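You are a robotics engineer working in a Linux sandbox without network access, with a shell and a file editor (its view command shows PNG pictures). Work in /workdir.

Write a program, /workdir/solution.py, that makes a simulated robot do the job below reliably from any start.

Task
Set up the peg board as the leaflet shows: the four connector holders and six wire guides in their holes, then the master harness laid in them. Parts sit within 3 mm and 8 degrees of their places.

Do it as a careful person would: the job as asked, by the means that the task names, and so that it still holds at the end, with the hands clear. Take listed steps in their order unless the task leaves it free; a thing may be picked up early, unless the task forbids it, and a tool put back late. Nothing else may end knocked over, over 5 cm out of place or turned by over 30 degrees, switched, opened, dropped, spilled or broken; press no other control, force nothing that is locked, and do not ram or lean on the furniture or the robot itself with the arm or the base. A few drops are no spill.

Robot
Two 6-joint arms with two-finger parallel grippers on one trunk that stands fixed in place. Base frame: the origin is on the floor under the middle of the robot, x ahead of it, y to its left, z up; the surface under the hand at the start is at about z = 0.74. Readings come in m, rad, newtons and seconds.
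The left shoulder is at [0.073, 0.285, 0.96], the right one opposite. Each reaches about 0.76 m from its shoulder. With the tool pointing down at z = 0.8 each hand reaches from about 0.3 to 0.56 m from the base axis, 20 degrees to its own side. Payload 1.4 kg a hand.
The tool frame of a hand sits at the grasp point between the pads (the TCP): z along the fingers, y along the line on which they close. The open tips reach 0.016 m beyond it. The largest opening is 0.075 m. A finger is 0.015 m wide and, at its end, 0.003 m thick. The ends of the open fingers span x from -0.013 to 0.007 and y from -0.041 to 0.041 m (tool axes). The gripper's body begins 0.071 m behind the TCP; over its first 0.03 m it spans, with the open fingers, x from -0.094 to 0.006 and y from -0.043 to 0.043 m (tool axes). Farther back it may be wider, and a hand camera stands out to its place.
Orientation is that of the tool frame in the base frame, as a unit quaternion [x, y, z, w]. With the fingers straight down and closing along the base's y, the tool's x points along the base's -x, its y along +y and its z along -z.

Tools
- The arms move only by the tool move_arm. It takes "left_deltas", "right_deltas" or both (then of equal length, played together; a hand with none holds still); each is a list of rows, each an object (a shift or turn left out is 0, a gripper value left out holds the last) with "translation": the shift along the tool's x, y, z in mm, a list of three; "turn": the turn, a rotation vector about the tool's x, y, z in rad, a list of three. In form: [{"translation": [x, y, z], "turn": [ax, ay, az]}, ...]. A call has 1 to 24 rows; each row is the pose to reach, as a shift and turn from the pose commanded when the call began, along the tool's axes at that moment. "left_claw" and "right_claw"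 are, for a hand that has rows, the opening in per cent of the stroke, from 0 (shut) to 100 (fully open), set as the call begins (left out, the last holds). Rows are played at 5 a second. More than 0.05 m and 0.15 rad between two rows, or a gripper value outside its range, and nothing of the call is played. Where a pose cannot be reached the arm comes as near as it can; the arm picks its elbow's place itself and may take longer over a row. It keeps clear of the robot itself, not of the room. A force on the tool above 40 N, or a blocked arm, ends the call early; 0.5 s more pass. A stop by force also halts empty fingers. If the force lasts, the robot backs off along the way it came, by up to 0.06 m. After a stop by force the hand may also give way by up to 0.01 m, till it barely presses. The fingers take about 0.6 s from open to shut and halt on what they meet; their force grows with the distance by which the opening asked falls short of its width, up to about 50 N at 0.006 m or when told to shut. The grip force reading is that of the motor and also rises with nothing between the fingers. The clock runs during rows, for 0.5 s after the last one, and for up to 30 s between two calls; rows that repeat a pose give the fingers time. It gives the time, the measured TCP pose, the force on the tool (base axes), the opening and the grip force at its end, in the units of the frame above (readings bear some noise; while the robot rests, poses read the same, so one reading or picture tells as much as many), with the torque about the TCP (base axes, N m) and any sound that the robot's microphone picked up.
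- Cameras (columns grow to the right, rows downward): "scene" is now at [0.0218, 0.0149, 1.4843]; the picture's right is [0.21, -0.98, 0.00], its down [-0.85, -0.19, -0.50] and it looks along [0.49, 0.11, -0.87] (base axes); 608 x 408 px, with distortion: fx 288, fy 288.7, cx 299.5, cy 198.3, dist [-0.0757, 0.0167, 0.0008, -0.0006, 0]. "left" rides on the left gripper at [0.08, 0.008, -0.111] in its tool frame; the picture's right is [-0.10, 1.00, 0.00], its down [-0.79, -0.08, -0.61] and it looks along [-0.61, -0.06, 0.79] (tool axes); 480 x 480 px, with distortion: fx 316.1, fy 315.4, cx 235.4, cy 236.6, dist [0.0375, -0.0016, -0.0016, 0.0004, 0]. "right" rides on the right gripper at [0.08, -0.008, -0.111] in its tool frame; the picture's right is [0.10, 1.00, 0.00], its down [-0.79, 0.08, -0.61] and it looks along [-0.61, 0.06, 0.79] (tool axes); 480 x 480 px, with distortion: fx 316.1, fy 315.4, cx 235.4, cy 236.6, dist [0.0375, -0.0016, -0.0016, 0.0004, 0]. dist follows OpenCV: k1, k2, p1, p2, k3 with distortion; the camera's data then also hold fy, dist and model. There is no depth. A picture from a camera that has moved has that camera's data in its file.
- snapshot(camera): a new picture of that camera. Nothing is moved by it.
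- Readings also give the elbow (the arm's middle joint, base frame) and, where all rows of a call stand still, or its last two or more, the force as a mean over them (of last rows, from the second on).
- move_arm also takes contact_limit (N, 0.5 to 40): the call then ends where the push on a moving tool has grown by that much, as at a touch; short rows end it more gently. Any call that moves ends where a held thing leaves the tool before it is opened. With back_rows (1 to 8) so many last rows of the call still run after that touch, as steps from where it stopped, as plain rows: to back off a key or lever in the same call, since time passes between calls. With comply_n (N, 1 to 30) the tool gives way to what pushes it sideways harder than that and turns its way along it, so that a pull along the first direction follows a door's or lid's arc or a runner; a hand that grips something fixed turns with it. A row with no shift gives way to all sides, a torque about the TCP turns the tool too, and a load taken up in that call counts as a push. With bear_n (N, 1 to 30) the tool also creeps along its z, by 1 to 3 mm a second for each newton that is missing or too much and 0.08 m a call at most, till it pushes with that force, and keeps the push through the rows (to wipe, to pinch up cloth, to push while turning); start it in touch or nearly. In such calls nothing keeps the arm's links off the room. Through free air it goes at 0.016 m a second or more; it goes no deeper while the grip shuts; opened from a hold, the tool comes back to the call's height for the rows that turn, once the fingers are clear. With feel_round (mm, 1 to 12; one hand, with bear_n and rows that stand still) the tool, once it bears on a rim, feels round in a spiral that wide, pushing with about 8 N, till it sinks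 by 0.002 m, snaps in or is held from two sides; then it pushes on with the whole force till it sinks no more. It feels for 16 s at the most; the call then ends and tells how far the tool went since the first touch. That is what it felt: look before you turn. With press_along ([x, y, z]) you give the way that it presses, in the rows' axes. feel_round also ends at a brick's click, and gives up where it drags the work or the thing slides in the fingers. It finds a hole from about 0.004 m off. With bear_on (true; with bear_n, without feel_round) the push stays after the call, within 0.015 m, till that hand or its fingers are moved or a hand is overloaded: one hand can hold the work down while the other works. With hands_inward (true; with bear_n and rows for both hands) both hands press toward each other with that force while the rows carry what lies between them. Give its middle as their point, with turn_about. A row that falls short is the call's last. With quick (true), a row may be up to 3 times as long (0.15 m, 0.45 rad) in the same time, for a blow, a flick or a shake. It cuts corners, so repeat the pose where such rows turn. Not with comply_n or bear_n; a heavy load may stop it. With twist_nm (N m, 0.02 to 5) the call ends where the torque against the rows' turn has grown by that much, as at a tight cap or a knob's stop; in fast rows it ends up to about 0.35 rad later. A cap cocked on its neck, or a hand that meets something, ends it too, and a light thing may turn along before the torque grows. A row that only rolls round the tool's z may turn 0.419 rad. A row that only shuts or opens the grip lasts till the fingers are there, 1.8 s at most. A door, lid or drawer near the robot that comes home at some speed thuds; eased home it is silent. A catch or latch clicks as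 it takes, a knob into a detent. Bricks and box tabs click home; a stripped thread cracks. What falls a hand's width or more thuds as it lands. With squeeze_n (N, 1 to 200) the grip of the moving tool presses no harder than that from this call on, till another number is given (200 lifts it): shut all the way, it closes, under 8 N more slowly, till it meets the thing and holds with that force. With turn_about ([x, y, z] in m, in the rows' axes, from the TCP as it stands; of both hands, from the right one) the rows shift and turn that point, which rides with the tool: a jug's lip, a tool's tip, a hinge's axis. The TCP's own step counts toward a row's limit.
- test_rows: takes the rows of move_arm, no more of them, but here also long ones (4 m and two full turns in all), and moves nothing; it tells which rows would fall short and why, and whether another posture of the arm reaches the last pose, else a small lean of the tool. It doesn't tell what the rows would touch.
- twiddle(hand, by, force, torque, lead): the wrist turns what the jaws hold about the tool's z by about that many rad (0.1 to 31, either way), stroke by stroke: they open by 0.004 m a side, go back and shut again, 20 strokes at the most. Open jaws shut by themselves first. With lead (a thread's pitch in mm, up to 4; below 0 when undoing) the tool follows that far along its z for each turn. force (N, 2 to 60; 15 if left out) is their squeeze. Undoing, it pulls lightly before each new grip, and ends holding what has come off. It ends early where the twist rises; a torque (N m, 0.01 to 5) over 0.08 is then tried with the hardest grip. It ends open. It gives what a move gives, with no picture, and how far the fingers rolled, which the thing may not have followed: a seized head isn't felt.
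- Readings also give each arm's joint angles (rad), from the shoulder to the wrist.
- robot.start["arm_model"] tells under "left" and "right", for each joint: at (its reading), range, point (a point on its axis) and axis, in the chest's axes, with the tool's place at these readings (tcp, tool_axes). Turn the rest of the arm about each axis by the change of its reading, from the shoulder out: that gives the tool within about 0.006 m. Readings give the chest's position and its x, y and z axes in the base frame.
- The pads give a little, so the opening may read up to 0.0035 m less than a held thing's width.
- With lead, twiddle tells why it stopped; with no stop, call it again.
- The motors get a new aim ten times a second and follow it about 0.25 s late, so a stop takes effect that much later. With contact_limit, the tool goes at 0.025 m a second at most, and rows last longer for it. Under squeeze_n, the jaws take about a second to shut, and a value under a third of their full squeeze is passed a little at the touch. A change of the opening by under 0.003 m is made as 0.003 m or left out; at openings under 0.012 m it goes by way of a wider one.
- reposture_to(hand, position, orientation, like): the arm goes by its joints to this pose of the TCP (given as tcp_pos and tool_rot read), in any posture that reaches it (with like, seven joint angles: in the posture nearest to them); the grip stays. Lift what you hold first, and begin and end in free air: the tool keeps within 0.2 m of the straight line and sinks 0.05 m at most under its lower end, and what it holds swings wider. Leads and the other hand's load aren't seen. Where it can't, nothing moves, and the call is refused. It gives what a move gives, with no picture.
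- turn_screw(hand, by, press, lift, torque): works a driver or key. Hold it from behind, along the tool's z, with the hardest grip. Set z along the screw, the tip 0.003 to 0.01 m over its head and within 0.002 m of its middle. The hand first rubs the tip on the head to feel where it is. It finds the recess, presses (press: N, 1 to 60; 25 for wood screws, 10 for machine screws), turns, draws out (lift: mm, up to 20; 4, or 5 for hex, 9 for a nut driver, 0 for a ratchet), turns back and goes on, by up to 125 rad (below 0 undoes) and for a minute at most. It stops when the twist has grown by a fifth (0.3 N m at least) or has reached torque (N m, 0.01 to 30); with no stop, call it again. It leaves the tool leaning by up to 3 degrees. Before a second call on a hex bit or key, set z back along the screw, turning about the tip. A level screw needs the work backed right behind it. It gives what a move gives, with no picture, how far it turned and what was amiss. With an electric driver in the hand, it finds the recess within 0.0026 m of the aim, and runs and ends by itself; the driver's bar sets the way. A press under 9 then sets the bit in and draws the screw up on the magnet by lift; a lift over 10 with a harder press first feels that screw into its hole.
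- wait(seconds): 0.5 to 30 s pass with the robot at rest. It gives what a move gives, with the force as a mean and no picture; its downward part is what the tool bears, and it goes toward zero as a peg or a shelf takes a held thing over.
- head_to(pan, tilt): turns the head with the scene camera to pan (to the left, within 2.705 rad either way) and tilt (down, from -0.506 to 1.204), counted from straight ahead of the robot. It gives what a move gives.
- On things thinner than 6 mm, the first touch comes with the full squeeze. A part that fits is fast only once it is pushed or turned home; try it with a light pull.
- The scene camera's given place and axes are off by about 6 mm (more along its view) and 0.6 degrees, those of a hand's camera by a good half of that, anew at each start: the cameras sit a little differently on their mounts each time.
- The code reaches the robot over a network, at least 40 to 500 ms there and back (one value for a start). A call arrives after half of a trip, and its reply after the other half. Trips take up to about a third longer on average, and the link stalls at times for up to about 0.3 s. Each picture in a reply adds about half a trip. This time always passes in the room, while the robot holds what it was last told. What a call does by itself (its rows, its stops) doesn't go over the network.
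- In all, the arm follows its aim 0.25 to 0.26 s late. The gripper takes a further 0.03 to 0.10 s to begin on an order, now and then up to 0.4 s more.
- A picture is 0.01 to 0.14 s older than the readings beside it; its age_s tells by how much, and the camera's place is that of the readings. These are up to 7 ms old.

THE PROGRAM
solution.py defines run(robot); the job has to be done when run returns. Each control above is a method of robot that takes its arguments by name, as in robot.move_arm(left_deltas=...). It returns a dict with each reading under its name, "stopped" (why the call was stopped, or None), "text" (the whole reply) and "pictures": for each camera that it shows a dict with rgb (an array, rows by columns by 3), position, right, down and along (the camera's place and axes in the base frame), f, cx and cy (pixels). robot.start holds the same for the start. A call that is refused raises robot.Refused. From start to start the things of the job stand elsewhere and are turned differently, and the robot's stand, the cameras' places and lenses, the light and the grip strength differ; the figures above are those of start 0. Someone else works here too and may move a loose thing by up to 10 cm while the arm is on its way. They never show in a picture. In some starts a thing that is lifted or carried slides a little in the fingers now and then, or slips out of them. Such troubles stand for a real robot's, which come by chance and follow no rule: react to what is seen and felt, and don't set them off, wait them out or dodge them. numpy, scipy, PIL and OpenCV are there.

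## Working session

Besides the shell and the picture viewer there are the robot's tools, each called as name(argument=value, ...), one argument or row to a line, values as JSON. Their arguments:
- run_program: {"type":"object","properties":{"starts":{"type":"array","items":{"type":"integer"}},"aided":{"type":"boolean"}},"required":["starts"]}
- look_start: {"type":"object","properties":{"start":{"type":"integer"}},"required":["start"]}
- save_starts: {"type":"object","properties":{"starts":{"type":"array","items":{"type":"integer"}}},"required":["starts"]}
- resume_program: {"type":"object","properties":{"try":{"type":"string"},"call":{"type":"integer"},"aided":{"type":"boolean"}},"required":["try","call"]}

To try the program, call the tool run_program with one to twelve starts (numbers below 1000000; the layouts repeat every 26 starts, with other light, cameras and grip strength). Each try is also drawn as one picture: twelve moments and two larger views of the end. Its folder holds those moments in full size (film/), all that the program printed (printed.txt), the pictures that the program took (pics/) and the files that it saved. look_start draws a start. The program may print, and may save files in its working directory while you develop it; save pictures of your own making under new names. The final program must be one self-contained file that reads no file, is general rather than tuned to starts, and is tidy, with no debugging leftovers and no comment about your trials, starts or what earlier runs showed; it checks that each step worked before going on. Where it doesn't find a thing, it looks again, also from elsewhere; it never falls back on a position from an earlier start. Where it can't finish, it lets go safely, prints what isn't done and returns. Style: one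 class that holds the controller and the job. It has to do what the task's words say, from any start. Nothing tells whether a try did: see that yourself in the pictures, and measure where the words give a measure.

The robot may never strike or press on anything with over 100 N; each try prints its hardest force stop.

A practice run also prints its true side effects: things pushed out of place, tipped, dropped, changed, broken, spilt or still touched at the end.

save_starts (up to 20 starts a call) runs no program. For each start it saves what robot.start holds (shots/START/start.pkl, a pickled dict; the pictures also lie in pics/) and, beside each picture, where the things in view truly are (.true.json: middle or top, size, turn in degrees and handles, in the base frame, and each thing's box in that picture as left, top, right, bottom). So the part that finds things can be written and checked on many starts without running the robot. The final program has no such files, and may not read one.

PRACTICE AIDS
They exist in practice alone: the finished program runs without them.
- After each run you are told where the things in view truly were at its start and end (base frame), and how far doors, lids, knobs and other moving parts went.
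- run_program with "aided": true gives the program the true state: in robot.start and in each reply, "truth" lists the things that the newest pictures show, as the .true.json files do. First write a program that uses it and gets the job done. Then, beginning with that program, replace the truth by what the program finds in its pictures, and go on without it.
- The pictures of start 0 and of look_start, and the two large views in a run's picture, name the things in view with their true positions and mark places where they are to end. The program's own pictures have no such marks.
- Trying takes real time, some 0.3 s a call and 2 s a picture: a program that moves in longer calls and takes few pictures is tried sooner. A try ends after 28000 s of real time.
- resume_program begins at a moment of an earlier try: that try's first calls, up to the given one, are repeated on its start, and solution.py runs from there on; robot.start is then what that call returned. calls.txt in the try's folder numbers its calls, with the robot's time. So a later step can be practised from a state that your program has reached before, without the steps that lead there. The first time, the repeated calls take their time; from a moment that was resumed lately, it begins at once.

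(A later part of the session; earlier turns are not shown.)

```bash
cd /workdir/dev; cat src/20_vision.py src/25_grasps.py src/30_class.py
```

```text
COLOUR_BLEED = 0.12
BLEACHED_HUES = {"red": (-25, 12), "orange": (8, 72), "yellow": (35, 85), "green": (95, 155), "blue": (185, 250)}


def colour_maps(rgb, white, on_board):
    """For each colour, how well each pixel matches it: from 0 over 128, which is undecided, to 255.

    Glare bleaches a colour and turns orange yellow, and deep shade hides it; such pixels count as possible matches.
    Green has to differ from the bench's green, except in the pixels that look at the board.
    """
    level, smooth = float(white.mean()), cv2.GaussianBlur(rgb.astype(np.float32), (0, 0), 0.6)
    image = smooth * (level / white).astype(np.float32)
    hue, _, value = cv2.split(cv2.cvtColor(image, cv2.COLOR_RGB2HSV))
    hue, chroma = (hue + 60) % 360 - 60, value - image.min(2)
    purity, glare, shade = chroma / (value + 8), (smooth.max(2) - 236) / 8, (16 - value) / 6
    amber = np.clip(64 - 40 * purity, 33, 47)
    ground = np.where(on_board, np.interp(value / level, (0.4, 0.9), (0.32, 0.12)),
                      np.interp(value / level, (0.6, 1.1), (0.46, 0.19)) + 0.006 * np.clip(hue - 140, -15, 10))
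    vivid = np.maximum(np.minimum((purity - 0.6) / 0.05, (chroma - 0.12 * level) / 8), (chroma - 0.44 * level) / 10)
    margins = {"red": [(hue + 20) / 4, (9 - hue) / 2, (purity - 0.44) / 0.08],
               "orange": [(hue - 9) / 2, (amber - hue) / 3, vivid],
               "yellow": [(hue - amber) / 3, (80 - hue) / 5, (purity - 0.28) / 0.06, (chroma - 0.11 * level) / 8],
               "green": [(hue - 100) / 5, (146 + 26 * on_board - hue) / 3, (purity - ground) / 0.05],
               "blue": [(hue - 200) / 5, (250 - hue) / 5, (purity - 0.38) / 0.08],
               "wood": [(hue - 10) / 4, (45 - hue) / 4, (purity - 0.18) / 0.05, -vivid],
               "paper": [(0.16 - purity) / 0.05, (value - 0.55 * level) / 20],
               "black": [(0.4 * level - value) / 15, (0.12 * level - chroma) / 5]}
    maps = {name: np.min(rows, 0) for name, rows in margins.items()}
    for name, (low, high) in BLEACHED_HUES.items():
        bleached = np.minimum(np.min([glare, (hue - low) / 4, (high - hue) / 4, (purity - 0.18) / 0.04], 0), 0.4)
        maps[name] = np.max([maps[name], bleached, np.minimum(shade, 0.0)], 0)
    return {name: (128 + 127 * np.clip(margin, -1, 1)).astype(np.uint8) for name, margin in maps.items()}


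def match(view, colour, pixels):
    """How well a view matches a colour at these pixels, from -1 to 1; 0 outside the picture."""
    image = view["maps"][colour]
    at = np.round(pixels).astype(int)
    inside = ((at >= 0) & (at < image.shape[::-1])).all(-1)
    return np.where(inside, image[at[..., 1] * inside, at[..., 0] * inside] / 127 - 128 / 127, 0.0)


def paint(canvas, view, pieces, value=1):
    """Fills the outlines of convex pieces, given by their corners in the world frame."""
    for corners in pieces:
        local = carry(invert(view["pose"]), corners)
        if local[:, 2].min() > 0.02:
            hull = cv2.convexHull(np.round(16 * np.clip(project(view, local), -2000, 2000)).astype(np.int32))
            cv2.fillConvexPoly(canvas, hull, value, cv2.LINE_8, 4)
    return canvas


def pieces_of(shape, pose):
    return [carry(pose, piece) for piece in shape["pieces"]]


def planes_of(shape, pose):
    return [planes @ invert(pose) for planes in shape["planes"]]


def gripper_planes(tool, width):
    """The fingers and the palm as convex pieces that can hide things from the hand's camera."""
    fingers = [planes @ invert(tool @ frame([0, side * width / 2, 0])) if side > 0 else
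               planes * [1, -1, 1, 1] @ invert(tool @ frame([0, side * width / 2, 0])) for planes in FINGER_PLANES for side in (1, -1)]
    return fingers + [block_planes(*block(PALM, tool))]


def in_sight(view, points, screens, border=4):
    """Which points lie inside the picture and are hidden neither by the screens nor by the gripper."""
    local = carry(invert(view["pose"]), points)
    pixels, size = project(view, local), np.array(view["rgb"].shape[1::-1])
    inside = (local[:, 2] > 0.03) & ((pixels > border) & (pixels < size - 1 - border)).all(1)
    if "tool" in view:
        screens = screens + gripper_planes(view["tool"], view["width"])
    return inside & ~crosses(screens, points, view["pose"][:3, 3])


def filling(shape, spacing=0.0022):
    """Points that fill a shape's outer layer, about its middle."""
    corners = shape["corners"]
    grid = box(*(np.arange(low + spacing / 2, high, spacing) for low, high in zip(corners.min(0), corners.max(0))))
    depth = np.min([(grid @ planes[:, :3].T + planes[:, 3]).max(1) for planes in shape["planes"]], 0)
    return (grid[(depth < 0) & (depth > -1.5 * spacing)] - shape["middle"]).astype(np.float32)


YAWS = about(2, np.arange(24) * np.pi / 12)
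ATTITUDES = {kind: np.vstack([YAWS @ about(1, np.radians(tilt)) @ about(2, spin * np.pi / 4)
                              for tilt in (0, 23, 46, 68, 90, 115, 140, 180) for spin in range(spins if tilt % 180 else 1)])
             for kind, spins in (("guide", 4), ("holder", 8))}
FREE_SPREAD = np.r_[[0.4] * 3, [0.01] * 3]
FILLINGS = {kind: filling(SHAPES[kind]) for kind in ATTITUDES}


def match_silhouettes(kind, colour, attitudes, centre, reach, views, screens):
    """For each attitude, the place near centre where its silhouettes cover most of the colour, and that score."""
    cell, size = 0.0025, 28
    steps = np.arange(-reach, reach + 1) * cell
    places = centre + box(steps, steps, steps)
    places = places[(places[:, 2] > BENCH_Z + 0.005) & (places[:, 2] < BOARD_Z + 0.035)]
    reach = int(1.5 * reach) + 1
    scores = np.zeros((len(places), len(attitudes)), np.float32)
    for view in views:
        sight = centre - view["pose"][:3, 3]
        distance, right = np.linalg.norm(sight), unit(np.cross(view["pose"][:3, 1], sight))
        axes = np.array([right, np.cross(unit(sight), right), unit(sight)])
        span = (np.arange(size + 2 * reach) - size / 2 - reach + 0.5) * cell
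        patch = centre + box(span, span, (0.0,)) @ axes
        pixels = pixels_of(view, patch)
        evidence = match(view, colour, pixels)
        other = np.max([match(view, name, pixels) for name in COLOURS if name != colour], 0)
        evidence = np.where(in_sight(view, patch, screens), np.where(other > 0, np.maximum(evidence, -0.3), evidence), 0.0)
        evidence = np.where(match(view, "known " + colour, pixels) > 0, np.minimum(evidence, 0.0), evidence)
        windows = np.lib.stride_tricks.sliding_window_view(evidence.astype(np.float32).reshape(len(span), -1), (size, size))
        local = (axes @ attitudes).astype(np.float32) @ FILLINGS[kind].T
        cells = np.clip(local[:, :2] * (distance / cell / (distance + local[:, 2:])) + size / 2, 0, size - 1).astype(np.int32)
        templates = np.zeros((len(attitudes), size * size), np.float32)
        np.put_along_axis(templates, cells[:, 0] * size + cells[:, 1], 1.0, 1)
        local = (places - centre) @ axes.T
        shift = np.clip(np.round(local[:, :2] * distance / cell / (distance + local[:, 2:])).astype(int) + reach, 0, 2 * reach)
        scores += (windows.reshape(-1, size * size) @ templates.T)[shift[:, 0] * (2 * reach + 1) + shift[:, 1]]
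    lowest = (attitudes[:, 2] @ (SHAPES[kind]["corners"] - SHAPES[kind]["middle"]).T).min(1)
    scores[places[:, 2:] + lowest < BENCH_Z - 0.005] = -1e6
    return frame(places[scores.argmax(0)], attitudes) @ frame(-SHAPES[kind]["middle"]), scores.max(0)


def edge_points(shape, pose, view, screens, outline=True):
    """Points on the shape's edges that the view can see, their pixels, and the way across each edge in the picture."""
    points, across = visible_edges(shape, carry(invert(pose), view["pose"][None, :3, 3])[0], outline)
    points, across = carry(pose, points), across @ pose[:3, :3].T
    towards = unit(view["pose"][:3, 3] - points)
    keep = in_sight(view, points + 0.002 * towards + 0.001 * across, screens) & in_sight(view, points + 0.004 * towards - 0.001 * across, screens)
    pixels = pixels_of(view, points[keep])
    return points[keep], pixels, unit(pixels_of(view, points[keep] + 1e-4 * across[keep]) - pixels)


def find_edges(view, colour, pixels, normals, reach):
    """How far along the normals the colour's border lies from these pixels, and how clear it is."""
    steps = np.arange(-reach - 3, reach + 3.01, 0.5)
    lines = pixels[:, None] + steps[:, None] * normals[:, None]
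    total = np.cumsum(sample(view["maps"][colour], lines), 1, dtype=float) / (12 * 127)
    total = np.c_[np.zeros(len(total)), total]
    drop = total[:, 6:-7] - total[:, :-13] - total[:, 13:] + total[:, 7:-6]
    best = (drop - 0.15 * np.abs(steps[6:-6]) / reach).argmax(1)
    rgb = sample(view["rgb"], lines).astype(float)
    rgb -= (0.5 if colour == "black" else 0.85) * rgb.mean(2, keepdims=True)
    change = np.linalg.norm(rgb[:, 2:] - rgb[:, :-2], axis=2)
    peak = (change * (np.abs(steps[1:-1] - steps[6:-6][best, None]) <= 1.5)).argmax(1)
    around = np.clip(peak, 2, change.shape[1] - 3)[:, None] + np.arange(-2, 3)
    change = np.take_along_axis(change, around, 1)
    weight = np.maximum(change - 0.5 * change[:, 2:3], 0) + 1e-6
    clear = (drop[np.arange(len(best)), best] > 0.3) * np.clip(change[:, 2] / 12, 0, 1)
    return (weight * steps[1:-1][around]).sum(1) / weight.sum(1) - COLOUR_BLEED, clear


def fit_outline(items, start, views, screens, axes, spread, reaches):
    """Fits the outlines of coloured shapes that move as one; spread is the doubt in start, in the given axes.

    Each view may be slightly turned, and may show the shapes slightly swollen. Gives the pose, the share of
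    the outline that lies on a border of its colour, and the views as turned to fit.
    """
    step, flaws, share = np.zeros(6), np.zeros((len(views), 3)), 0.0
    pose, turned = start, list(views)
    for reach in reaches:
        normal, pull, rows, good, count = np.diag(spread ** -2.0), -step / spread ** 2, [], 0.0, 0
        for view, flaw in zip(turned, flaws):
            doubt = np.r_[[(0.0012 if view["fixed"] else 0.005) if len(views) > 1 else 1e-6] * 2, 0.25]
            local, right = np.diag(np.r_[np.ones(6), doubt ** -2]), np.r_[np.zeros(6), -flaw / doubt ** 2]
            for shape, colour in items:
                points, pixels, normals = edge_points(shape, pose, view, screens)
                apart = match(view, "known " + colour, pixels + 3 * normals) < 0
                points, pixels, normals = points[apart], pixels[apart], normals[apart]
                if len(points):
                    miss, clear = find_edges(view, colour, pixels + flaw[2] * normals, normals, reach)
                    moved = pixels_of(view, carry(axes @ nudge(1e-5 * np.eye(6)) @ invert(axes), points))
                    slope = np.vstack([((moved - pixels) * normals).sum(2) / 1e-5, view["f"] * normals[:, 1],
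                                       -view["f"] * normals[:, 0], np.ones(len(points))])
                    weighted = slope * clear / (1 + (miss / (0.3 * reach)) ** 2) / 2
                    local, right = local + weighted @ slope.T, right + weighted @ miss
                    roughness = 2.2 if colour == "black" else 1.3
                    good, count = good + ((clear > 0.3) * np.exp(-(miss / roughness) ** 2)).sum(), count + len(points)
            rows.append(np.linalg.solve(local[6:, 6:], np.c_[local[6:, :6], right[6:]]))
            normal += local[:6, :6] - local[:6, 6:] @ rows[-1][:, :6]
            pull += right[:6] - local[:6, 6:] @ rows[-1][:, 6]
        change = np.linalg.solve(normal, pull)
        step, flaws = step + change, flaws + [row[:, 6] - row[:, :6] @ change for row in rows]
        pose, share = axes @ nudge(step) @ invert(axes) @ start, (good + 6) / (count + 10)
        turned = [dict(view, pose=view["pose"] @ frame(rotation=turn(flaw * [1, 1, 0]))) for view, flaw in zip(views, flaws)]
    return pose, share, turned


def crease_contrast(shape, pose, views, screens):
    """The mean change of shade across the shape's visible edges, as far as the pictures have it just there."""
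    contrasts = [np.zeros(1)]
    for view in views:
        _, pixels, normals = edge_points(shape, pose, view, screens, outline=False)
        if len(pixels):
            shade = np.log(sample(view["rgb"], pixels[:, None] + np.array([-1.3, 1.3])[:, None] * normals[:, None]).sum(2) + 30.0)
            contrasts.append(np.minimum(np.abs(shade[:, 1] - shade[:, 0]) / 0.12, 1.0))
    return np.concatenate(contrasts).mean()


def coverage(shape, colour, pose, views, screens):
    """The mean match with the colour over the shape's inside, as far as the views can see it, or 0."""
    points, matches = carry(pose, np.vstack([piece.mean(0) + 0.7 * (piece - piece.mean(0)) for piece in shape["pieces"]])), []
    for view in views:
        pixels = pixels_of(view, points[in_sight(view, points, screens)])
        matches += match(view, colour, pixels).tolist()
    return np.sum(matches) / max(len(matches), 8)


def grasp_table(kind, sites, depths, least):
    """All grasps at these sites: tool poses in the thing's frame, widths, and costs for weak holds.

    A site gives the axis on which the fingers close, a place between the pads, the width there and a cost.
    """
    pad = box(np.arange(-0.026, FINGER_FRONT, 0.002), (0.0,), np.arange(FINGER[0, 0] - 0.001, -0.02, -0.002))
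    pad = pad[pad[:, 0] > np.interp(-pad[:, 2], -FINGER[:, 0], FINGER[:, 1])]
    flip, lean, depth = box((0.0, np.pi), np.radians(np.arange(0, 360, 7.5)), depths).T
    table = []
    for axis, place, width, cost in sites:
        poses = frame(place, about(2, (axis - 1) * np.pi / 2 + flip) @ DOWN @ about(1, lean)) @ frame((depth - FINGER[0, 0])[:, None] * EZ)
        inner, outer = (np.array([inside(SHAPES[kind], carry(poses, pad + side * (width / 2 + reach) * EY)).sum(1) for side in (1, -1)])
                        for reach in (-0.0004, 0.0004))
        area = 4e-6 * inner.min(0)
        good = (area >= least) & (outer.max(0) == 0)
        table.append((poses[good], np.full(good.sum(), width), cost + np.maximum(1.15 - area[good] / (3.5 * least), 0) ** 2))
    return dict(zip(("pose", "width", "cost"), (np.concatenate(column) for column in zip(*table))))


GRASPS = {
    "guide": grasp_table("guide", [(1, (x, 0, z), 0.028, 0.0) for x in (-0.004, 0, 0.004) for z in (0.008, 0.015, 0.023, 0.031)]
                         + [(0, (0, y, z), 0.016, 0.15) for y in (-0.007, 0, 0.007) for z in (0.006, 0.01)]
                         + [(0, (0, y, z), 0.01, 0.4) for y in (-0.0115, 0.0115) for z in (0.024, 0.031)]
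                         + [(1, (0, y, 0.029), 0.005, 0.9) for y in (-0.0115, 0.0115)], (0.005, 0.011), 4e-5),
    "holder": grasp_table("holder", [(1, (x, 0, z), 0.034, 0.0) for x in (-0.011, -0.002, 0.007) for z in (0.007, 0.014, 0.021)]
                          + [(0, (-0.002, y, z), 0.036, 0.15) for y in (-0.01, 0, 0.01) for z in (0.006, 0.01)]
                          + [(0, (-0.002, y, 0.02), 0.036, 0.3) for y in (-0.013, 0.013)]
                          + [(1, (0.003, y, 0.021), 0.004, 0.9) for y in (-0.015, 0.015)] + [(0, (-0.018, 0, 0.021), 0.004, 0.9)], (0.005, 0.011), 4e-5),
    "harness": grasp_table("harness", [(1, (x, 0, CABLE_HEIGHT), 2 * CABLE_RADIUS, 9 * abs(x - 0.017)) for x in (-0.076, -0.023, 0.02, 0.027, 0.076)],
                           (0.0015, 0.003, 0.0045), 1.6e-5)}

# Where the arm cannot set its fingers square to a part's faces, it sets them askew by one of these turns.
SKEWS = np.array([[0.0, 0.0, 0.0]] + [[size * np.cos(way), 0.0, size * np.sin(way)]
                                      for size in (0.2, 0.36, 0.52) for way in np.arange(8) * np.pi / 4])

# The planner's efforts, one after the other: the least room for the fingers, and how many of the skews it may use.
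EFFORTS = [(0.0008, 1), (0.0008, 17), (-0.0007, 25)]


def skewed(grasps, skew):
    """These grasps with the fingers set askew; a part turns into line with them as they shut, unless it jams."""
    pivot, size = frame(0.008 * EZ), np.linalg.norm(skew)
    return {"pose": grasps["pose"] @ pivot @ frame(rotation=turn(skew)) @ invert(pivot),
            "width": grasps["width"] + 0.022 * size, "cost": grasps["cost"] + size * (6 + 10 * grasps["cost"])}


# The ways in which a part stays lying: how far it is tilted, and towards which of its sides, in quarter turns.
RESTS = {"guide": [(90, 0), (90, 1)], "harness": [(0, 0)],
         "holder": [(48.5, 0), (46.4, 1), (40, 2), (46.4, 3), (90, 0), (90, 1), (90, 2), (90, 3)]}


def lowest(kind, pose):
    return carry(pose, SHAPES[kind]["corners"])[..., 2].min(-1)


def middle(kind, pose):
    return carry(pose, [SHAPES[kind]["middle"]])[0]


def tilt(pose):
    return np.arccos(np.clip(pose[..., 2, 2], -1, 1))


def levelled(kind, pose):
    """This pose turned upright about the thing's middle."""
    rotation = about(2, np.arctan2(pose[1, 0] - pose[0, 1], pose[0, 0] + pose[1, 1]))
    return frame(middle(kind, pose), rotation) @ frame(-SHAPES[kind]["middle"])


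def likenesses(kind, pose):
    """The poses in which a thing looks the same as in this one."""
    return [pose, pose @ frame(rotation=about(2, np.pi))] if kind == "guide" else [pose]


def way_out(tools):
    """The direction nearest to straight up in which the open fingers slide off what is between them."""
    closing = tools[..., :3, 1]
    return unit(EZ - closing[..., 2:] * closing)

class PegBoardJob:
    """The controller of both arms and the job that they do.

    A step that does not work raises RuntimeError; the job then looks again and plans anew.
    """

    def __init__(self, robot):
        self.robot = robot
        self.state = robot.start
        self.command = {hand: None for hand in HANDS}
        self.opening = {hand: FULL_OPENING for hand in HANDS}
        self.drive = {hand: np.zeros(6) for hand in HANDS}
        self.bias = {hand: LEAD_BIAS for hand in HANDS}
        self.errors = {hand: CALIBRATION_MEAN.copy() for hand in HANDS}
        self.fixes = {hand: [] for hand in HANDS}
        self.mount = {hand: camera_mount(hand) for hand in HANDS}
        self.fingertips = {}
        self.calibrated = set()
        self.least_room, self.skew_count = EFFORTS[0]
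        self.whites = {camera: [] for camera in (*HANDS, "scene")}
        self.random = np.random.default_rng(0)
        self.board = self.stand = self.leaflet = self.held = None
        self.stale, self.inspected = True, False
        kinds = [("guide" if colour == "orange" else "holder", colour) for colour, _, _ in LAYOUT] + [("harness", "master")]
        self.things = [{"kind": kind, "colour": colour, "pose": None, "seat": None, "rough": False, "moves": 0, "failed": []}
                       for kind, colour in kinds]
        self.parts, self.harness = self.things[:-1], self.things[-1]
```

```bash
cd /workdir/dev; cat src/34_plan.py src/35_handle.py
```

```text
    # ---------------------------------------------------------------- planning

    def seat_pose(self, seat):
        _, hole, quarter = LAYOUT[seat]
        return self.board @ frame(HOLE_GRID[HOLE_NAMES.index(hole)], about(2, quarter * np.pi / 2))

    def goals(self, thing):
        """The free poses in which a thing is where the leaflet wants it, by the number of the seat."""
        if thing is self.harness:
            return {len(LAYOUT): self.board @ HARNESS_SEAT}
        taken = [part["seat"] for part in self.parts]
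        return {seat: self.seat_pose(seat) for seat, (colour, _, _) in enumerate(LAYOUT) if colour == thing["colour"] and seat not in taken}

    def spare_holes(self, thing):
        """Poses in holes that the leaflet leaves empty."""
        quarters = range({"guide": 2, "holder": 4, "harness": 0}[thing["kind"]])
        return [self.board @ frame(HOLE_GRID[HOLE_NAMES.index(hole)], about(2, quarter * np.pi / 2))
                for hole in ("G5", "E5", "D1", "B1", "A5") for quarter in quarters]

    def resting_places(self, thing):
        """Poses in which a thing can be laid down to be taken anew: parts on the board, the harness on the bench."""
        kind, poses = thing["kind"], []
        if kind == "harness":
            places, yaws = box((0.0, 0.06), (0.31, 0.36, 0.42), (BENCH,)), 12
        else:
            places, yaws = np.array([[0.075, -0.075, 0.0], [-0.025, -0.125, 0.0], [-0.075, 0.075, 0.0]]), 8
        for place, (tilt, side), yaw in itertools.product(places, RESTS[kind], range(yaws)):
            rotation = about(2, 2 * np.pi * yaw / yaws) @ about(1, np.radians(tilt)) @ about(2, -side * np.pi / 2)
            anchor = rotation @ (PEG_TIP[0] if 0 < tilt < 90 else SHAPES[kind]["middle"])
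            poses.append(self.board @ frame(place - [*anchor[:2], lowest(kind, frame(rotation=rotation))], rotation))
        return poses

    def vacant(self, thing, poses, blocks, gap=0.0035):
        """Those of these poses, and of their likenesses, at which the thing has room beside the other things and above it."""
        points = carry(np.reshape(poses, (-1, 4, 4)), SHAPES[thing["kind"]]["edges"][::3, 0])
        floor = points[..., 2].min(1, keepdims=True) + (0.004 if thing is self.harness else PEG_LENGTH + 0.008)
        points[..., 2] = np.maximum(points[..., 2], floor)
        gaps = np.minimum(clearance(points, 0.0, blocks), clearance(points + 0.02 * EZ, 0.0, blocks))
        return [like for pose, room in zip(poses, gaps) if room > gap for like in likenesses(thing["kind"], pose)]

    def grasp_costs(self, hand, kind, pose, grasps, blocks, wanted=True, slack=0.0):
        """What it costs to take, or let go of, a thing at this pose with each grasp, and the gap to open by."""
        tools, count = pose @ grasps["pose"], len(grasps["pose"])
        costs, gaps, least = np.full(count, np.inf), np.zeros(count), self.least_room - 0.002 * slack
        keep = np.flatnonzero(wanted & (tools[:, 2, 2] < 0.1 * slack - 0.4) & (np.abs(tools[:, 2, 1]) < 0.6 + 0.1 * slack))
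        keep = keep[joint_room(arm_joints(hand, tools[keep])) > -0.1]
        blocks = [b for b in blocks if clearance(pose[None, :3, 3], 0.0, [b], 1.0) < 0.45]
        near = blocks + blocks_of(kind, pose)

        def finger_room(gap, rise):
            centres, radii = gripper_spheres(grasps["width"][keep] + 2 * gap)
            return clearance(carry(shifted(tools[keep], rise * way_out(tools[keep])), centres), radii, near, 0.005)

        keep = keep[finger_room(FINGER_GAPS[-1], 0.0) > least] if len(keep) else keep
        if len(keep):
            low, high = (self.joints_for(hand, shifted(tools[keep], rise * EZ), rounds=1) for rise in (0.0, FREE_HEIGHT - lowest(kind, pose)))
            room = np.minimum(joint_room(low), joint_room(high) + 0.02) + 0.025 * slack
            free = np.min([trunk_gap(hand, low), trunk_gap(hand, high), clearance(*arm_spheres(hand, low), blocks)], 0) > 0.007 - 0.003 * slack
            keep, room = keep[free & (room > 0.05)], room[free & (room > 0.05)]
        if len(keep):
            rooms = np.array([np.min([finger_room(gap, rise) for rise in (0.0, 0.008, 0.02, 0.04)], 0) for gap in FINGER_GAPS])
            tight = np.where(rooms > least, ((0.005 - rooms) / 0.0035) ** 2, np.inf) + [[0.0], [0.35]]
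            lean = np.arccos(-tools[keep, 2, 2].clip(-1, 1))
            costs[keep] = grasps["cost"][keep] + tight.min(0) + np.maximum(1.2 - room / 0.2, 0) ** 2 + 0.6 * lean ** 2
            gaps[keep] = np.array(FINGER_GAPS)[tight.argmin(0)]
        return costs, gaps

    def pick_costs(self, hand, thing, grasps, wanted=True, slack=0.0):
        """The costs and the gaps, for each skew and each of these grasps, of taking a thing where it is."""
        blocks, skews = self.obstacles(thing), SKEWS[:1 if thing is self.harness else self.skew_count]
        return np.stack([self.grasp_costs(hand, thing["kind"], thing["pose"], skewed(grasps, skew), blocks, wanted, slack)
                         for skew in skews], 1)

    def holds(self, thing, stops, blocks, wanted):
        """For each hand and grasp, the least cost of it at any of these stops, and the stop's number."""
        kind, result = thing["kind"], {}
        for hand in HANDS:
            costs = [cost + self.grasp_costs(hand, kind, pose, GRASPS[kind], blocks, wanted[hand])[0] for cost, pose in stops]
            costs = np.array(costs + [np.full(len(GRASPS[kind]["pose"]), np.inf)])
            result[hand] = costs.min(0), costs.argmin(0)
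        return result

    def plan(self, thing, goals, most):
        """The cost and the first move, as hand, grasp and target, of the cheapest way to a goal in so many moves at most."""
        blocks, anything = self.obstacles(thing), dict.fromkeys(HANDS, True)
        goals = self.vacant(thing, goals, blocks, -0.001 if thing is self.harness else 0.001)
        untried = ~np.isin(np.arange(len(GRASPS[thing["kind"]]["pose"])), thing["failed"])
        hold = {hand: (self.pick_costs(hand, thing, GRASPS[thing["kind"]], untried)[0].min(0), None) for hand in HANDS}
        held, firsts, best = {hand: np.isfinite(hold[hand][0]) for hand in HANDS}, None, (np.inf, None)
        if not any(grasps.any() for grasps in held.values()):
            return best
        finish = self.holds(thing, [(0.0, goal) for goal in goals], blocks, anything if most > 1 else held)
        ending = {hand: np.isfinite(finish[hand][0]) for hand in HANDS}
        places = self.vacant(thing, self.spare_holes(thing) + self.resting_places(thing), blocks) if most > 1 else []
        for moves in range(1, most + 1):
            for hand in HANDS:
                total = hold[hand][0] + finish[hand][0]
                grasp = total.argmin()
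                if total[grasp] < best[0]:
                    best = total[grasp], firsts[hold[hand][1][grasp]] if firsts else (hand, grasp, goals[finish[hand][1][grasp]])
            if moves == most or best[0] < 3.5 * moves or not any(grasps.any() for grasps in ending.values()):
                break
            if moves > 1:
                hold = self.holds(thing, stops[:25], blocks, anything)
            held, reached = {hand: hold[hand][0] < hold[hand][0].min() + 3 for hand in HANDS}, []
            for pose in places:
                release = self.holds(thing, [(2.0, pose)], blocks, held)
                cost, hand, grasp = min((total.min(), hand, total.argmin()) for hand in HANDS for total in [hold[hand][0] + release[hand][0]])
                if np.isfinite(cost):
                    reached.append((cost, pose, firsts[hold[hand][1][grasp]] if firsts else (hand, grasp, pose)))
            if not reached:
                break
            reached.sort(key=lambda entry: entry[0])
            stops, firsts = [entry[:2] for entry in reached], [entry[2] for entry in reached]
            hold = self.holds(thing, stops, blocks, ending)
        return best

    # ---------------------------------------------------------------- taking and placing

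    def confirm(self, hand, thing, doubt):
        """Looks whether a thing is where it is thought to be; gives its pose, and that pose as the arm has to take it."""
        view, pose = self.look(hand), thing["pose"]
        lean = 0.002 if tilt(pose) < 0.02 else 0.03
        axes, spin = frame(middle(thing["kind"], pose)), 0.01 if thing is self.harness else 0.04
        pose, share = self.refit(thing, pose, [view], axes, (lean, lean, spin, *doubt))
        if share < 0.4:
            self.note(thing, None)
            raise RuntimeError("the %s %s is not where it was" % (thing["colour"], thing["kind"]))
        return pose, self.tool(hand) @ invert(view["tool"]) @ pose

    def take(self, thing, hand, grasp, target):
        """Picks a thing up with this hand and grasp, to bring it to the target."""
        kind, origin = thing["kind"], thing["pose"]
        square = {name: column[[grasp]] for name, column in GRASPS[kind].items()}
        costs, gaps = self.pick_costs(hand, thing, square)[..., 0]
        skew, gap, width = SKEWS[costs.argmin()], gaps[costs.argmin()], square["width"][0]
        grip, span = (skewed(square, skew)[name][0] for name in ("pose", "width"))
        rise = FREE_HEIGHT - lowest(kind, origin)
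        thing["moves"] += 1
        thing["failed"].append(grasp)
        self.use(hand)
        self.opening[hand] = FULL_OPENING
        self.hover(hand, origin @ grip, rise)
        thing["pose"], pose = self.confirm(hand, thing, (0.003, 0.003, 0.001))
        self.set_opening(hand, span + 2 * gap)
        self.glide(hand, shifted(pose @ grip, 0.04 * way_out(pose @ grip)), pace=0.012, learn=True)
        thing["pose"], pose = self.confirm(hand, thing, (0.002, 0.002, 0.001))
        tool = shifted(pose @ grip, -CABLE_DIP * EZ * (thing is self.harness))
        self.settle(hand, shifted(tool, 0.025 * way_out(tool)), 0.0015)
        if np.linalg.norm(self.glide(hand, tool, pace=0.005)[3:]) > 0.0015:
            self.glide(hand, tool, pace=0.005)
        error = step_between(self.tool(hand), pose @ grip) * [0, 1, 0, 1, 0, 1]
        self.set_opening(hand, 0.0)
        excess = self.width(hand) + PAD_GIVE - width
        if not -0.0025 < excess < span - width + 0.0025:
            self.set_opening(hand, span + 2 * gap)
            self.note(thing, None)
            raise RuntimeError("the fingers did not get the %s %s" % (thing["colour"], kind))
        grip = skewed(square, skew * np.clip(excess / (span - width + 1e-6), 0, 1))["pose"][0]
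        self.held = {"thing": thing, "hand": hand, "in hand": nudge(error) @ invert(grip), "askew": np.linalg.norm(skew),
                     "origin": thing["pose"], "target": target, "tries": 0, "share": 0.0}
        thing.update(pose=None, seat=None, failed=[])
        self.withdraw(hand, rise)
        self.check_hold(hand)

    def check_hold(self, hand):
        """Looks how the held thing sits between the fingers; gives its pose in the tool's frame as the arm reckons it."""
        held, thing = self.held, self.held["thing"]
        if self.width(hand) < 0.002:
            self.held = None
            raise RuntimeError("the %s %s has slipped out" % (thing["colour"], thing["kind"]))
        view = self.look(hand)
        tool, scale = view["tool"], 0.3 if thing is self.harness else 1.0
        start = tool @ held["in hand"]
        pose, share = self.refit(thing, start, [view], tool, (0.01, 0.025 * scale, 0.01 * scale, 0.001, 0.0004, 0.001), (5, 3, 2, 2))
        if share < max(0.75, held["share"] - 0.05):
            fall, twist = -way_out(tool), 0.035 + 0.5 * held["askew"]
            fits = [self.refit(thing, shifted(tool @ frame(rotation=about(1, pitch)) @ held["in hand"], drop * fall), [view], tool,
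                               (twist, 0.2, twist, 0.006, 0.02 * twist, 0.006), (12, 9, 7, 5, 3, 2, 2))
                    for drop, pitch in box((0.0, 0.006, 0.012), scale * np.array([0.0, -0.3, 0.3]))]
            gains = [fit[1] - share - 0.5 * np.linalg.norm(step_between(start, fit[0])[:3]) for fit in fits]
            if max(gains) > 0.07:
                pose, share = fits[np.argmax(gains)]
        held.update({"in hand": invert(tool) @ pose, "share": share})
        return invert(self.tool(hand)) @ pose

    def choose_place(self, hand):
        """The best place for the held thing as it sits in the fingers now, and the gap to open by there."""
        held, thing, kind = self.held, self.held["thing"], self.held["thing"]["kind"]
        blocks, best = self.obstacles(), (np.inf, None, None)
        grasps = {"pose": invert(held["in hand"])[None], "width": np.array([self.width(hand) + PAD_GIVE]), "cost": np.zeros(1)}
        choices = [likenesses(kind, held["target"]), self.vacant(thing, list(self.goals(thing).values()), blocks, 0.001)] if held["tries"] <= 3 else []
        choices += [self.vacant(thing, self.spare_holes(thing), blocks), likenesses(kind, held["origin"]),
                    self.vacant(thing, self.resting_places(thing), blocks)]
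        for slack, poses in itertools.product((1.0, 2.5), choices):
            for pose in poses:
                costs, gaps = self.grasp_costs(hand, kind, pose, grasps, blocks, slack=slack)
                best = min(best, (costs[0], pose, gaps[0]), key=lambda entry: entry[0])
            if best[1] is not None and (held["tries"] <= 5 or self.random.random() < 0.5):
                break
        if best[1] is None:
            raise RuntimeError("there is no place for the %s %s" % (thing["colour"], kind))
        return best[1:]

    def put(self):
        """Brings the held thing to its place, lets go of it and looks how it sits."""
        hand, thing, kind = self.held["hand"], self.held["thing"], self.held["thing"]["kind"]
        self.held["tries"] += 1
        target = None
        for _ in range(3):
            place, gap = self.choose_place(hand)
            if target is not None and np.allclose(place, target):
                break
            target, rise = place, FREE_HEIGHT - lowest(kind, place)
            self.hover(hand, target @ invert(self.held["in hand"]), rise)
            self.check_hold(hand)
        in_hole = tilt(target) < 0.01 and abs(target[2, 3] - BOARD_Z) < 0.003 and thing is not self.harness
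        if in_hole:
            self.insert(hand, target)
        else:
            self.lay(hand, target)
        self.relax(hand)
        self.set_opening(hand, self.width(hand) + PAD_GIVE + 2 * gap)
        self.held, thing["pose"], self.inspected = None, target, False
        self.withdraw(hand, rise)
        self.set_opening(hand, FULL_OPENING)
        if in_hole:
            self.note(thing, self.confirm(hand, thing, (0.001, 0.001, 0.0015))[0])
        else:
            thing["rough"] = True

    def approach(self, hand, target, height):
        """Brings the held thing to this height over its target and looks how it is held there."""
        before = self.held["in hand"]
        self.glide(hand, shifted(target, height * EZ) @ invert(before), pace=0.012, learn=True)
        grip = self.check_hold(hand)
        if np.linalg.norm(step_between(before, self.held["in hand"]) * np.repeat([0.04, 1.0], 3)) > 0.005:
            raise RuntimeError("the %s has slid in the fingers" % self.held["thing"]["kind"])
        return grip

    def lay(self, hand, target):
        """Lowers the held thing until it rests at the target."""
        lengthwise = target[:3, 0] * (self.held["thing"] is self.harness)
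        for offset in (0.0, 0.0025, -0.0025):
            grip, aim = self.approach(hand, target, 0.034), shifted(target, offset * lengthwise)
            for height in (0.031, 0.017):
                self.settle(hand, shifted(aim, height * EZ) @ invert(grip), 0.0015, lever=0.15)
            self.glide(hand, shifted(aim, -0.003 * EZ) @ invert(grip), pace=0.004)
            if (self.tool(hand) @ grip)[2, 3] < target[2, 3] + 0.003:
                return
        raise RuntimeError("the %s does not go down into its place" % self.held["thing"]["kind"])

    def insert(self, hand, target):
        """Puts the held part's peg into the hole at the target; where it misses, it tries close beside."""
        for offset in SEARCH_PATTERN:
            grip = self.approach(hand, target, PEG_LENGTH + 0.011)
            across = unit(self.tool(hand)[:3, 1] * [1, 1, 0])
            aim, tip = shifted(target, offset @ [np.cross(across, EZ), across]), carry(grip, PEG_TIP)
            self.glide(hand, shifted(aim, (PEG_LENGTH + 0.005) * EZ) @ invert(grip), learn=True)
            self.land(hand, tip, aim[:3, 3] - 0.0005 * EZ)
            for push in (-0.005, 0.005, 0.015, 0.028):
                self.glide(hand, shifted(aim, -push * EZ) @ invert(grip), pace=0.005)
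                depth = target[2, 3] - carry(self.tool(hand), tip)[0, 2]
                if depth < (0.002 if push < 0.01 else 0.006) or depth > PEG_LENGTH - 0.001:
                    break
            if depth > 0.008:
                return
            self.relax(hand)
            self.glide(hand, shifted(self.tool(hand), 0.009 * EZ))
        raise RuntimeError("the peg does not go into its hole")

    def land(self, hand, tip, mouth):
        """Lowers a point of the tool through mouth by the shoulder alone, after lining it up with two other joints.

        The joints' friction spoils any fine motion of all joints at once, but holds those still that are not to move.
        """
        for tries_left in range(6, -1, -1):
            q, point = self.joints(hand), carry(self.tool(hand), tip)[0]
            _, pivots, axes = arm_chain(hand, q)
            slopes = np.cross(axes, point - pivots)
            fall = slopes[1] / slopes[1, 2]
            miss, level = (mouth - point - fall * (mouth - point)[2])[:2], (slopes - np.outer(slopes[:, 2], fall))[:, :2]
            if np.abs(miss).max() < 0.0005 or not tries_left:
                break
            pair = max(([3, 4], [2, 4], [3, 0], [2, 0]), key=lambda joints: min(np.linalg.svd(level[joints])[1][-1], 0.1))
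            change = np.linalg.solve(level[pair].T, miss)
            q[pair] += np.clip(change, -0.03, 0.03) * (np.abs(change) * np.linalg.norm(level[pair], axis=1) > 0.0004)
            self.follow(hand, [q], learn=True)
        drop = (mouth[2] - 0.004 - point[2]) / slopes[1, 2]
        self.follow(hand, q + np.outer([0.35, 0.7, 1.0], np.eye(6)[1] * drop))
```

```bash
cd /workdir/dev; cat spy.py drop.py build.py st.py t41.py t46.py sm.sh ed.py; ls; du -sh ../runs/020_start30 ../runs/020_start37; ls ../runs/020_start30
```

```text
import pickle, time, os, traceback, builtins
np.set_printoptions(precision=4, suppress=True, linewidth=200)
class Tape:
    def __init__(s,robot):
        s.r=robot; s.start=robot.start; s.Refused=robot.Refused; s.f=open('tape.pkl','wb'); pickle.dump(dict(robot.start),s.f); s.n=0; os.makedirs('v',exist_ok=True)
    def __getattr__(s,name):
        def f(**kw):
            try: r=getattr(s.r,name)(**kw)
            except s.Refused as e:
                pickle.dump((name,kw,str(e)),s.f); s.f.flush(); raise
            d=dict(r); d['pictures']={}
            for c,p in (r.get('pictures') or {}).items():
                s.n+=1; cv2.imwrite('v/%04d.png'%s.n,np.ascontiguousarray(p['rgb'][:,:,::-1])); d['pictures'][c]=dict(p,rgb=s.n)
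            pickle.dump((name,kw,d),s.f); s.f.flush(); return r
        return f
def mm(x): return np.round(np.asarray(x)*1000,1).tolist()
class Spy(PegBoardJob):
    def __init__(s, robot, log='log.txt'):
        super().__init__(robot); s.f=open(log,'w'); s.nv=0; s.nc=0; s.truth=[]; s.moves=[]; s.last=None
    def log(s,*a): builtins.print('[%d %.0f]'%(s.nc,s.state['clock']),*a,file=s.f,flush=True)
    def W(s):
        bc=s.board[:3,3]; return s.board@frame(-np.array([round((bc[0]+0.02)/0.05)*0.05-0.02,round((bc[1]-0.025)/0.05)*0.05+0.025,0.761]))
    def name(s,t): return t['colour']+str(next(i for i,x in enumerate(s.things) if x is t))
    def at(s,T):
        L=invert(s.board)@T; return '(%.0f,%.0f,%.0f t%.0f y%.0f)'%(*L[:3,3]*1000,np.degrees(tilt(L)),np.degrees(np.arctan2(L[1,0],L[0,0])))
    def true(s,t,pose):
        c=[x for x in s.truth if t['kind'] in x['name']]
        if pose is None or not c: return ''
        T=invert(s.W())@pose; m=middle(t['kind'],T); x=min(c,key=lambda x:np.linalg.norm(x['centre']-m))
        return 'TRUE err %s tilt %.0f/%d yaw %.0f/%.0f'%(mm(m-x['centre']),np.degrees(tilt(T)),x['tilt'],np.degrees(np.arctan2(T[1,0],T[0,0])),x['yaw'])
    def call(s,control,**kw):
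        s.nc+=1
        r=super().call(control,**kw)
        if r.get('truth'): s.truth=r['truth']
        if r.get('stopped') or 'reach' in r['text']: s.log('STOP',control,r.get('stopped'),[l for l in r['text'].split('\n') if 'reach' in l])
        return r
    def look(s,camera):
        v=super().look(camera); s.nv+=1; v['id']=s.nv; s.last=v
        d={k:x for k,x in v.items() if k not in('rgb','maps')}; d.update(truth=s.truth,board=s.board,call=s.nc,white=np.median(s.whites[camera] or [np.full(3,200.)],0),stand=s.stand,leaflet=s.leaflet)
        d['errors']=dict(s.errors); d['things']=[dict(p) for p in s.things]; d['held']=s.held and (next(i for i,x in enumerate(s.things) if x is s.held['thing']),s.held['in hand']); d['model tool']=s.tool(camera) if camera in HANDS else None
        pickle.dump(d,open(getattr(s.robot,'__dict__').get('dir','')+'v/%04d.pkl'%s.nv,'wb')); return v
    def survey(s,spots,*a):
        n=s.nv; r=super().survey(spots,*a); s.log('survey',len(spots),'spots, views',n+1,'-',s.nv,'cpu %.0f'%time.process_time()); return r
    def use(s,h):
        new=h not in s.calibrated; super().use(h)
        if new: s.log('calibrated',h,len(s.fixes[h]),'tips',h in s.fingertips)
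    def identify(s,p,spot,views):
        r=super().identify(p,spot,views); s.log(' identify',s.name(p),mm(spot-s.board[:3,3])[:2],'share %.2f lead %.2f'%r[1:],r[0] is not None and s.at(r[0]),s.true(p,r[0])); return r
    def note(s,t,pose):
        super().note(t,pose)
        if t['moves'] or pose is None or t is s.harness: s.log(' note',s.name(t),pose is not None and s.at(pose),'seat',t['seat'],s.true(t,pose))
    def take_stock(s): s.log('STOCK'); super().take_stock(); s.log('stock done; missing',[s.name(t) for t in s.things if t['pose'] is None],s.stand is not None,s.leaflet is not None)
    def inspect(s): s.log('INSPECT'); super().inspect()
    def refit(s,t,start,views,*a,**k):
        r=super().refit(t,start,views,*a,**k); s.fit=r; s.fits=getattr(s,'fits',[])+[round(float(r[1]),2)]; return r
    def confirm(s,h,t,d):
        p0=t['pose']; s.fits=[]
        try: return super().confirm(h,t,d)
        finally: e=step_between(p0,s.fit[0]); s.log('  confirm v%d'%s.nv,int(s.last['fixed']),s.fits,'moved',mm(s.fit[0][:3,3]-p0[:3,3]),'%.1f deg'%np.degrees(np.linalg.norm(e[:3])),s.true(t,s.fit[0]))
    def check_hold(s,h):
        g0=s.held['in hand']; t=s.held['thing']; s.fits=[]; g=super().check_hold(h); e=step_between(np.eye(4),s.held['in hand']@invert(g0))
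        s.log('  hold v%d'%s.nv,int(s.last['fixed']),'w%.1f'%(1000*s.width(h)),s.fits[0],len(s.fits)>1 and max(s.fits[1:]),'chg',mm(e[3:]),np.round(np.degrees(e[:3]),1).tolist(),s.true(t,s.tool(h)@g)); return g
    def take(s,t,h,g,target):
        G=GRASPS[t['kind']]; s.log('TAKE',s.name(t),s.at(t['pose']),h,'g%d w%.0f'%(g,G['width'][g]*1000),'lean %.0f>%.0f'%tuple(180-np.degrees(tilt(T@G['pose'][g])) for T in(t['pose'],target)),'to',s.at(target),'cpu %.0f'%time.process_time())
        c=s.pick_costs(h,t,{n:x[[g]] for n,x in G.items()})[0,:,0]
        if c.argmin() or s.skew_count>1: s.log('  SKEW',SKEWS[c.argmin()],'cost %.1f'%c.min(),s.least_room)
        super().take(t,h,g,target)
    def glide(s,h,*goals,**k):
        e=super().glide(h,*goals,**k); s.trace=getattr(s,'trace',[])+[mm(goals[-1][:3,:3]@e[3:])]; return e
    def set_opening(s,h,o):
        super().set_opening(h,o)
        if o==0: s.log('  grip w%.1f'%(1000*s.width(h)),'glides',s.trace[-4:])
    def land(s,h,tip,mouth):
        n=s.nc; super().land(h,tip,mouth); s.log('  land',s.nc-n-1,'steps',mm(carry(s.tool(h),tip)[0]-mouth)); s.trace=[]
    def relax(s,h): s.log('  pushed',s.trace[-4:],s.state[h+'_contact_force']); super().relax(h)
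    def insert(s,h,t): s.log(' insert',s.at(t)); super().insert(h,t)
    def lay(s,h,t): s.log(' lay',s.at(t)); super().lay(h,t)
    def advance(s):
        try: super().advance()
        except Exception as e: s.log('TROUBLE',repr(e) if type(e) is RuntimeError else traceback.format_exc()); raise
def run(robot):
    s=Spy(Tape(robot))
    try: s.run()
    except Exception: s.log('CRASH',traceback.format_exc())
    s.log('END cpu %.0f'%time.process_time(),[t['seat'] for t in s.things])
class Drop(Spy):
    def __init__(s,robot):
        super().__init__(robot); s.rng=np.random.default_rng(int(abs(sum(robot.start['right_tcp_pos'])+sum(robot.start['left_tcp_pos']))*1e6)+SALT)
        s.when=set(s.rng.choice(13,NDROP,replace=False).tolist()); s.carries=0; s.hd=0; s.arm=False
    def put(s):
        t=s.held['thing']
        if s.held['tries']==0:
            if t is s.harness: s.arm=not s.hd and s.held['target'][2,3]>BOARD_Z; s.hd+=s.arm
            else: s.arm=s.carries in s.when; s.carries+=1
        super().put()
    def follow(s,hand,postures,rest=1,**k):
        if not(s.arm and s.held and rest==2): return super().follow(hand,postures,rest,**k)
        s.arm=False; f=s.rng.uniform(0.45 if s.held['thing'] is s.harness else 0.0,1.0); super().follow(hand,postures[:int(f*len(postures))+1],0)
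        s.log('INJECTED drop of',s.name(s.held['thing']),'%.2f'%f,s.at(s.tool(hand)@s.held['in hand']))
        s.set_opening(hand,s.width(hand)+0.012); s.set_opening(hand,0.0); return True
SALT,NDROP=0,2
Spy=Drop
import glob, sys
parts=[open(f).read() for f in sorted(glob.glob('/workdir/dev/src/*.py'))]
core=''.join(parts)
open('/workdir/dev/core.py','w').write(core)
if len(sys.argv)>1:
    extra=''.join(open('/workdir/dev/'+f).read() for f in sys.argv[1:])
    open('/workdir/solution.py','w').write(core+'\n'+extra)
else:
    open('/workdir/solution.py','w').write(core)
from dv import *
import sys
def state(run,n=None):
    fs=sorted(glob.glob(f'/workdir/runs/{run}/v/*.pkl')); v=pickle.load(open(fs[-1 if n is None else n-1],'rb'))
    class R: start={}
    j=PegBoardJob(R); j.board=v['board']; j.stand=v['stand']; j.leaflet=v['leaflet']
    for a,b in zip(j.things,v['things']): a.update(b)
    if 'errors' in v: j.errors=v['errors']
    return j,v
def at(j,T):
    L=invert(j.board)@T; return '(%.0f,%.0f,%.0f t%.0f y%.0f)'%(*L[:3,3]*1000,np.degrees(tilt(L)),np.degrees(np.arctan2(L[1,0],L[0,0])))
from st import *
import time
def V(run,i):
    v=view(run,i); v['maps']=colour_maps(v['rgb'],v['white'],paint(np.zeros(v['rgb'].shape[:2],np.uint8),v,[carry(v['board'],0.97*FURNITURE[1][1::2])])>0); return v
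if __name__=='__main__':
  run='018_start2'
  for ids,n in ((range(78,81),80),(range(82,86),85),(range(90,94),93),(range(90,98),97)):
    j,v=state(run,n); vs=[V(run,i) for i in ids]; p=j.parts[3]; p['pose']=None
    for sp in j.leads('green',vs)[:2]:
        t=time.time(); pose,share,lead=j.identify(p,sp,vs); print(list(ids),sp-j.board[:3,3],share,lead,pose is not None and at(j,pose),time.time()-t)
  ims=[]
  for i in (78,79,80,90,91,92):
    v=V(run,i); c=pixels_of(v,carry(j.board,[[-0.075,0.075,0.015] if i<85 else [-0.025,0.07,0.015]]))[0].astype(int); x,y=np.clip(c-70,0,340); ims+= [v['rgb'][y:y+140,x:x+140],v['maps']['green'][y:y+140,x:x+140]]
  montage(ims,6,scale=2)
from t41 import *
import core,re
from multiprocessing import Pool
RUNS=['019_start%d'%i for i in (2,6,9,12,13,14,15,16,17,18,19,26)]
def cases(run):
    L=open(f'/workdir/runs/{run}/log.txt').read().split('\n'); out=[]
    for k,l in enumerate(L):
        if 'note master10 (' in l and 'survey' in L[k-1]:
            a,b=map(int,re.search(r'views (\d+) - (\d+)',L[k-1]).groups()); x,y,z,t,yaw=map(float,re.search(r'\((\S+),(\S+),(\S+) t(\S+) y(\S+)\)',l).groups())
            j,_=state(run,b); out.append((j,[V(run,i) for i in range(a,b+1)],j.board@frame(np.array([x,y,z])/1000,about(2,np.radians(yaw))),z>0))
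    return out
def conn(dx=0.013,dy=0.01,h=0.014,out=0.0,z0=0.0):
    return {c: solid([bevelled((x-a,x+a),(y-b,y+b),(z0,h))]) for c,x,y,a,b in (("blue",-0.15-out,0,dx,dy),("red",0.15+out,0,dx,dy),("yellow",-0.05,0.1+out,dy,dx),("green",0.15+out,-0.1,dx,dy))}
def cab(r,h,end=0.13):
    core.CABLE_RADIUS,core.CABLE_HEIGHT=r,h; d=end-0.13
    return solid([cable((-end,0.0),(end,0.0)),cable((-0.05,0.0),(-0.05,0.08+d)),cable((0.05,0.0),(0.05,-0.085)),cable((0.065,-0.1),(end,-0.1))],0.003)
C=[c for r in RUNS for c in cases(r)]
def ev(a):
    kind,p=a; res=[]
    if kind=='c': core.CONNECTORS=conn(*p)
    else: core.CABLES=cab(*p)
    for j,vs,T,on in C:
        if on!=(kind=='k'): continue
        pose,share=j.refit(j.harness,T,vs,frame(T[:3,3]),(0.1,0.1,0.1,0.01,0.01,0.01),(5,3,2,2)); res.append((share,(invert(j.board)@pose)[2,3]*1000))
    return a,np.mean(res,0),np.std(res,0)
if __name__=='__main__':
    A=[('c',p) for p in [(0.013,0.01,0.014),(0.013,0.01,0.015),(0.013,0.01,0.016),(0.0125,0.01,0.015),(0.012,0.01,0.015),(0.0135,0.01,0.015),(0.013,0.0095,0.015),(0.013,0.0105,0.015),(0.013,0.01,0.015,0.001),(0.013,0.01,0.015,-0.001)]]
    A+=[('k',p) for p in [(0.0055,0.007),(0.005,0.0055),(0.0055,0.0055),(0.006,0.006),(0.0052,0.0055),(0.0052,0.0055,0.125)]]
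    with Pool(2) as P:
        for r in P.map(ev,A,1): print(*r)
#!/bin/bash
# summary of a run
for d in /workdir/runs/$1*; do echo "== $(basename $d): takes $(grep -c TAKE $d/log.txt) lands $(grep -c ' land ' $d/log.txt) inserts $(grep -c ' insert ' $d/log.txt) $(tail -1 $d/log.txt | cut -c1-90)"; grep -E "TROUBLE|STOP|CRASH" $d/log.txt | cut -c1-150 | uniq -c -f2 | head -8; done
import glob
def sub(old,new,n=1):
    hits=[(p,open(p).read()) for p in sorted(glob.glob('/workdir/dev/src/*.py'))]; hits=[(p,s) for p,s in hits if old in s]
    assert sum(s.count(old) for p,s in hits)==n,(old,[(p,s.count(old)) for p,s in hits])
    for p,s in hits: open(p,'w').write(s.replace(old,new))
def method(name,new):
    import re
    for p in sorted(glob.glob('/workdir/dev/src/*.py')):
        s=open(p).read(); m=re.search(r'^( *)def %s\('%name,s,re.M)
        if m:
            ind=m.group(1); e=re.search(r'\n\n+(?= {0,%d}\S)'%len(ind),s[m.end():]); end=m.end()+e.start()+1 if e else len(s)
            open(p,'w').write(s[:m.start()]+new.strip('\n')+'\n'+s[end:]); return
    raise KeyError(name)
__pycache__
bench.py
build.py
cal.py
cal2.py
cal3.py
cal4.py
core.py
drop.py
ds.py
dv.py
ed.py
exp1.py
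exp2.py
exp3.py
exp4.py
exp5.py
exp6.py
exp7.py
fr.py
fr2.py
fr3.py
k0.py
kin.py
lint.py
plot.py
rec.py
rp.py
sm.sh
spy.py
src
src_old1
src_old2
src_old3
src_old4
st.py
t1.py
t10.py
t11.py
t12.py
t13.py
t2.py
t20.py
t21.py
t22.py
t23.py
t24.py
t25.py
t26.py
t27.py
t28.py
t3.py
t30.py
t31.py
t32.py
t33.py
t34.py
t35.py
t36.py
t37.py
t38.py
t39.py
t4.py
t40.py
t41.py
t42.py
t43.py
t44.py
t45.py
t46.py
t47.py
t48.py
t5.py
t6.py
t7.py
t8.py
t9.py
tp.py
util.py
3.9G	../runs/020_start30
3.5G	../runs/020_start37
calls.txt
film
film.png
log.txt
pics
printed.txt
solution.py
tape.pkl
v
```

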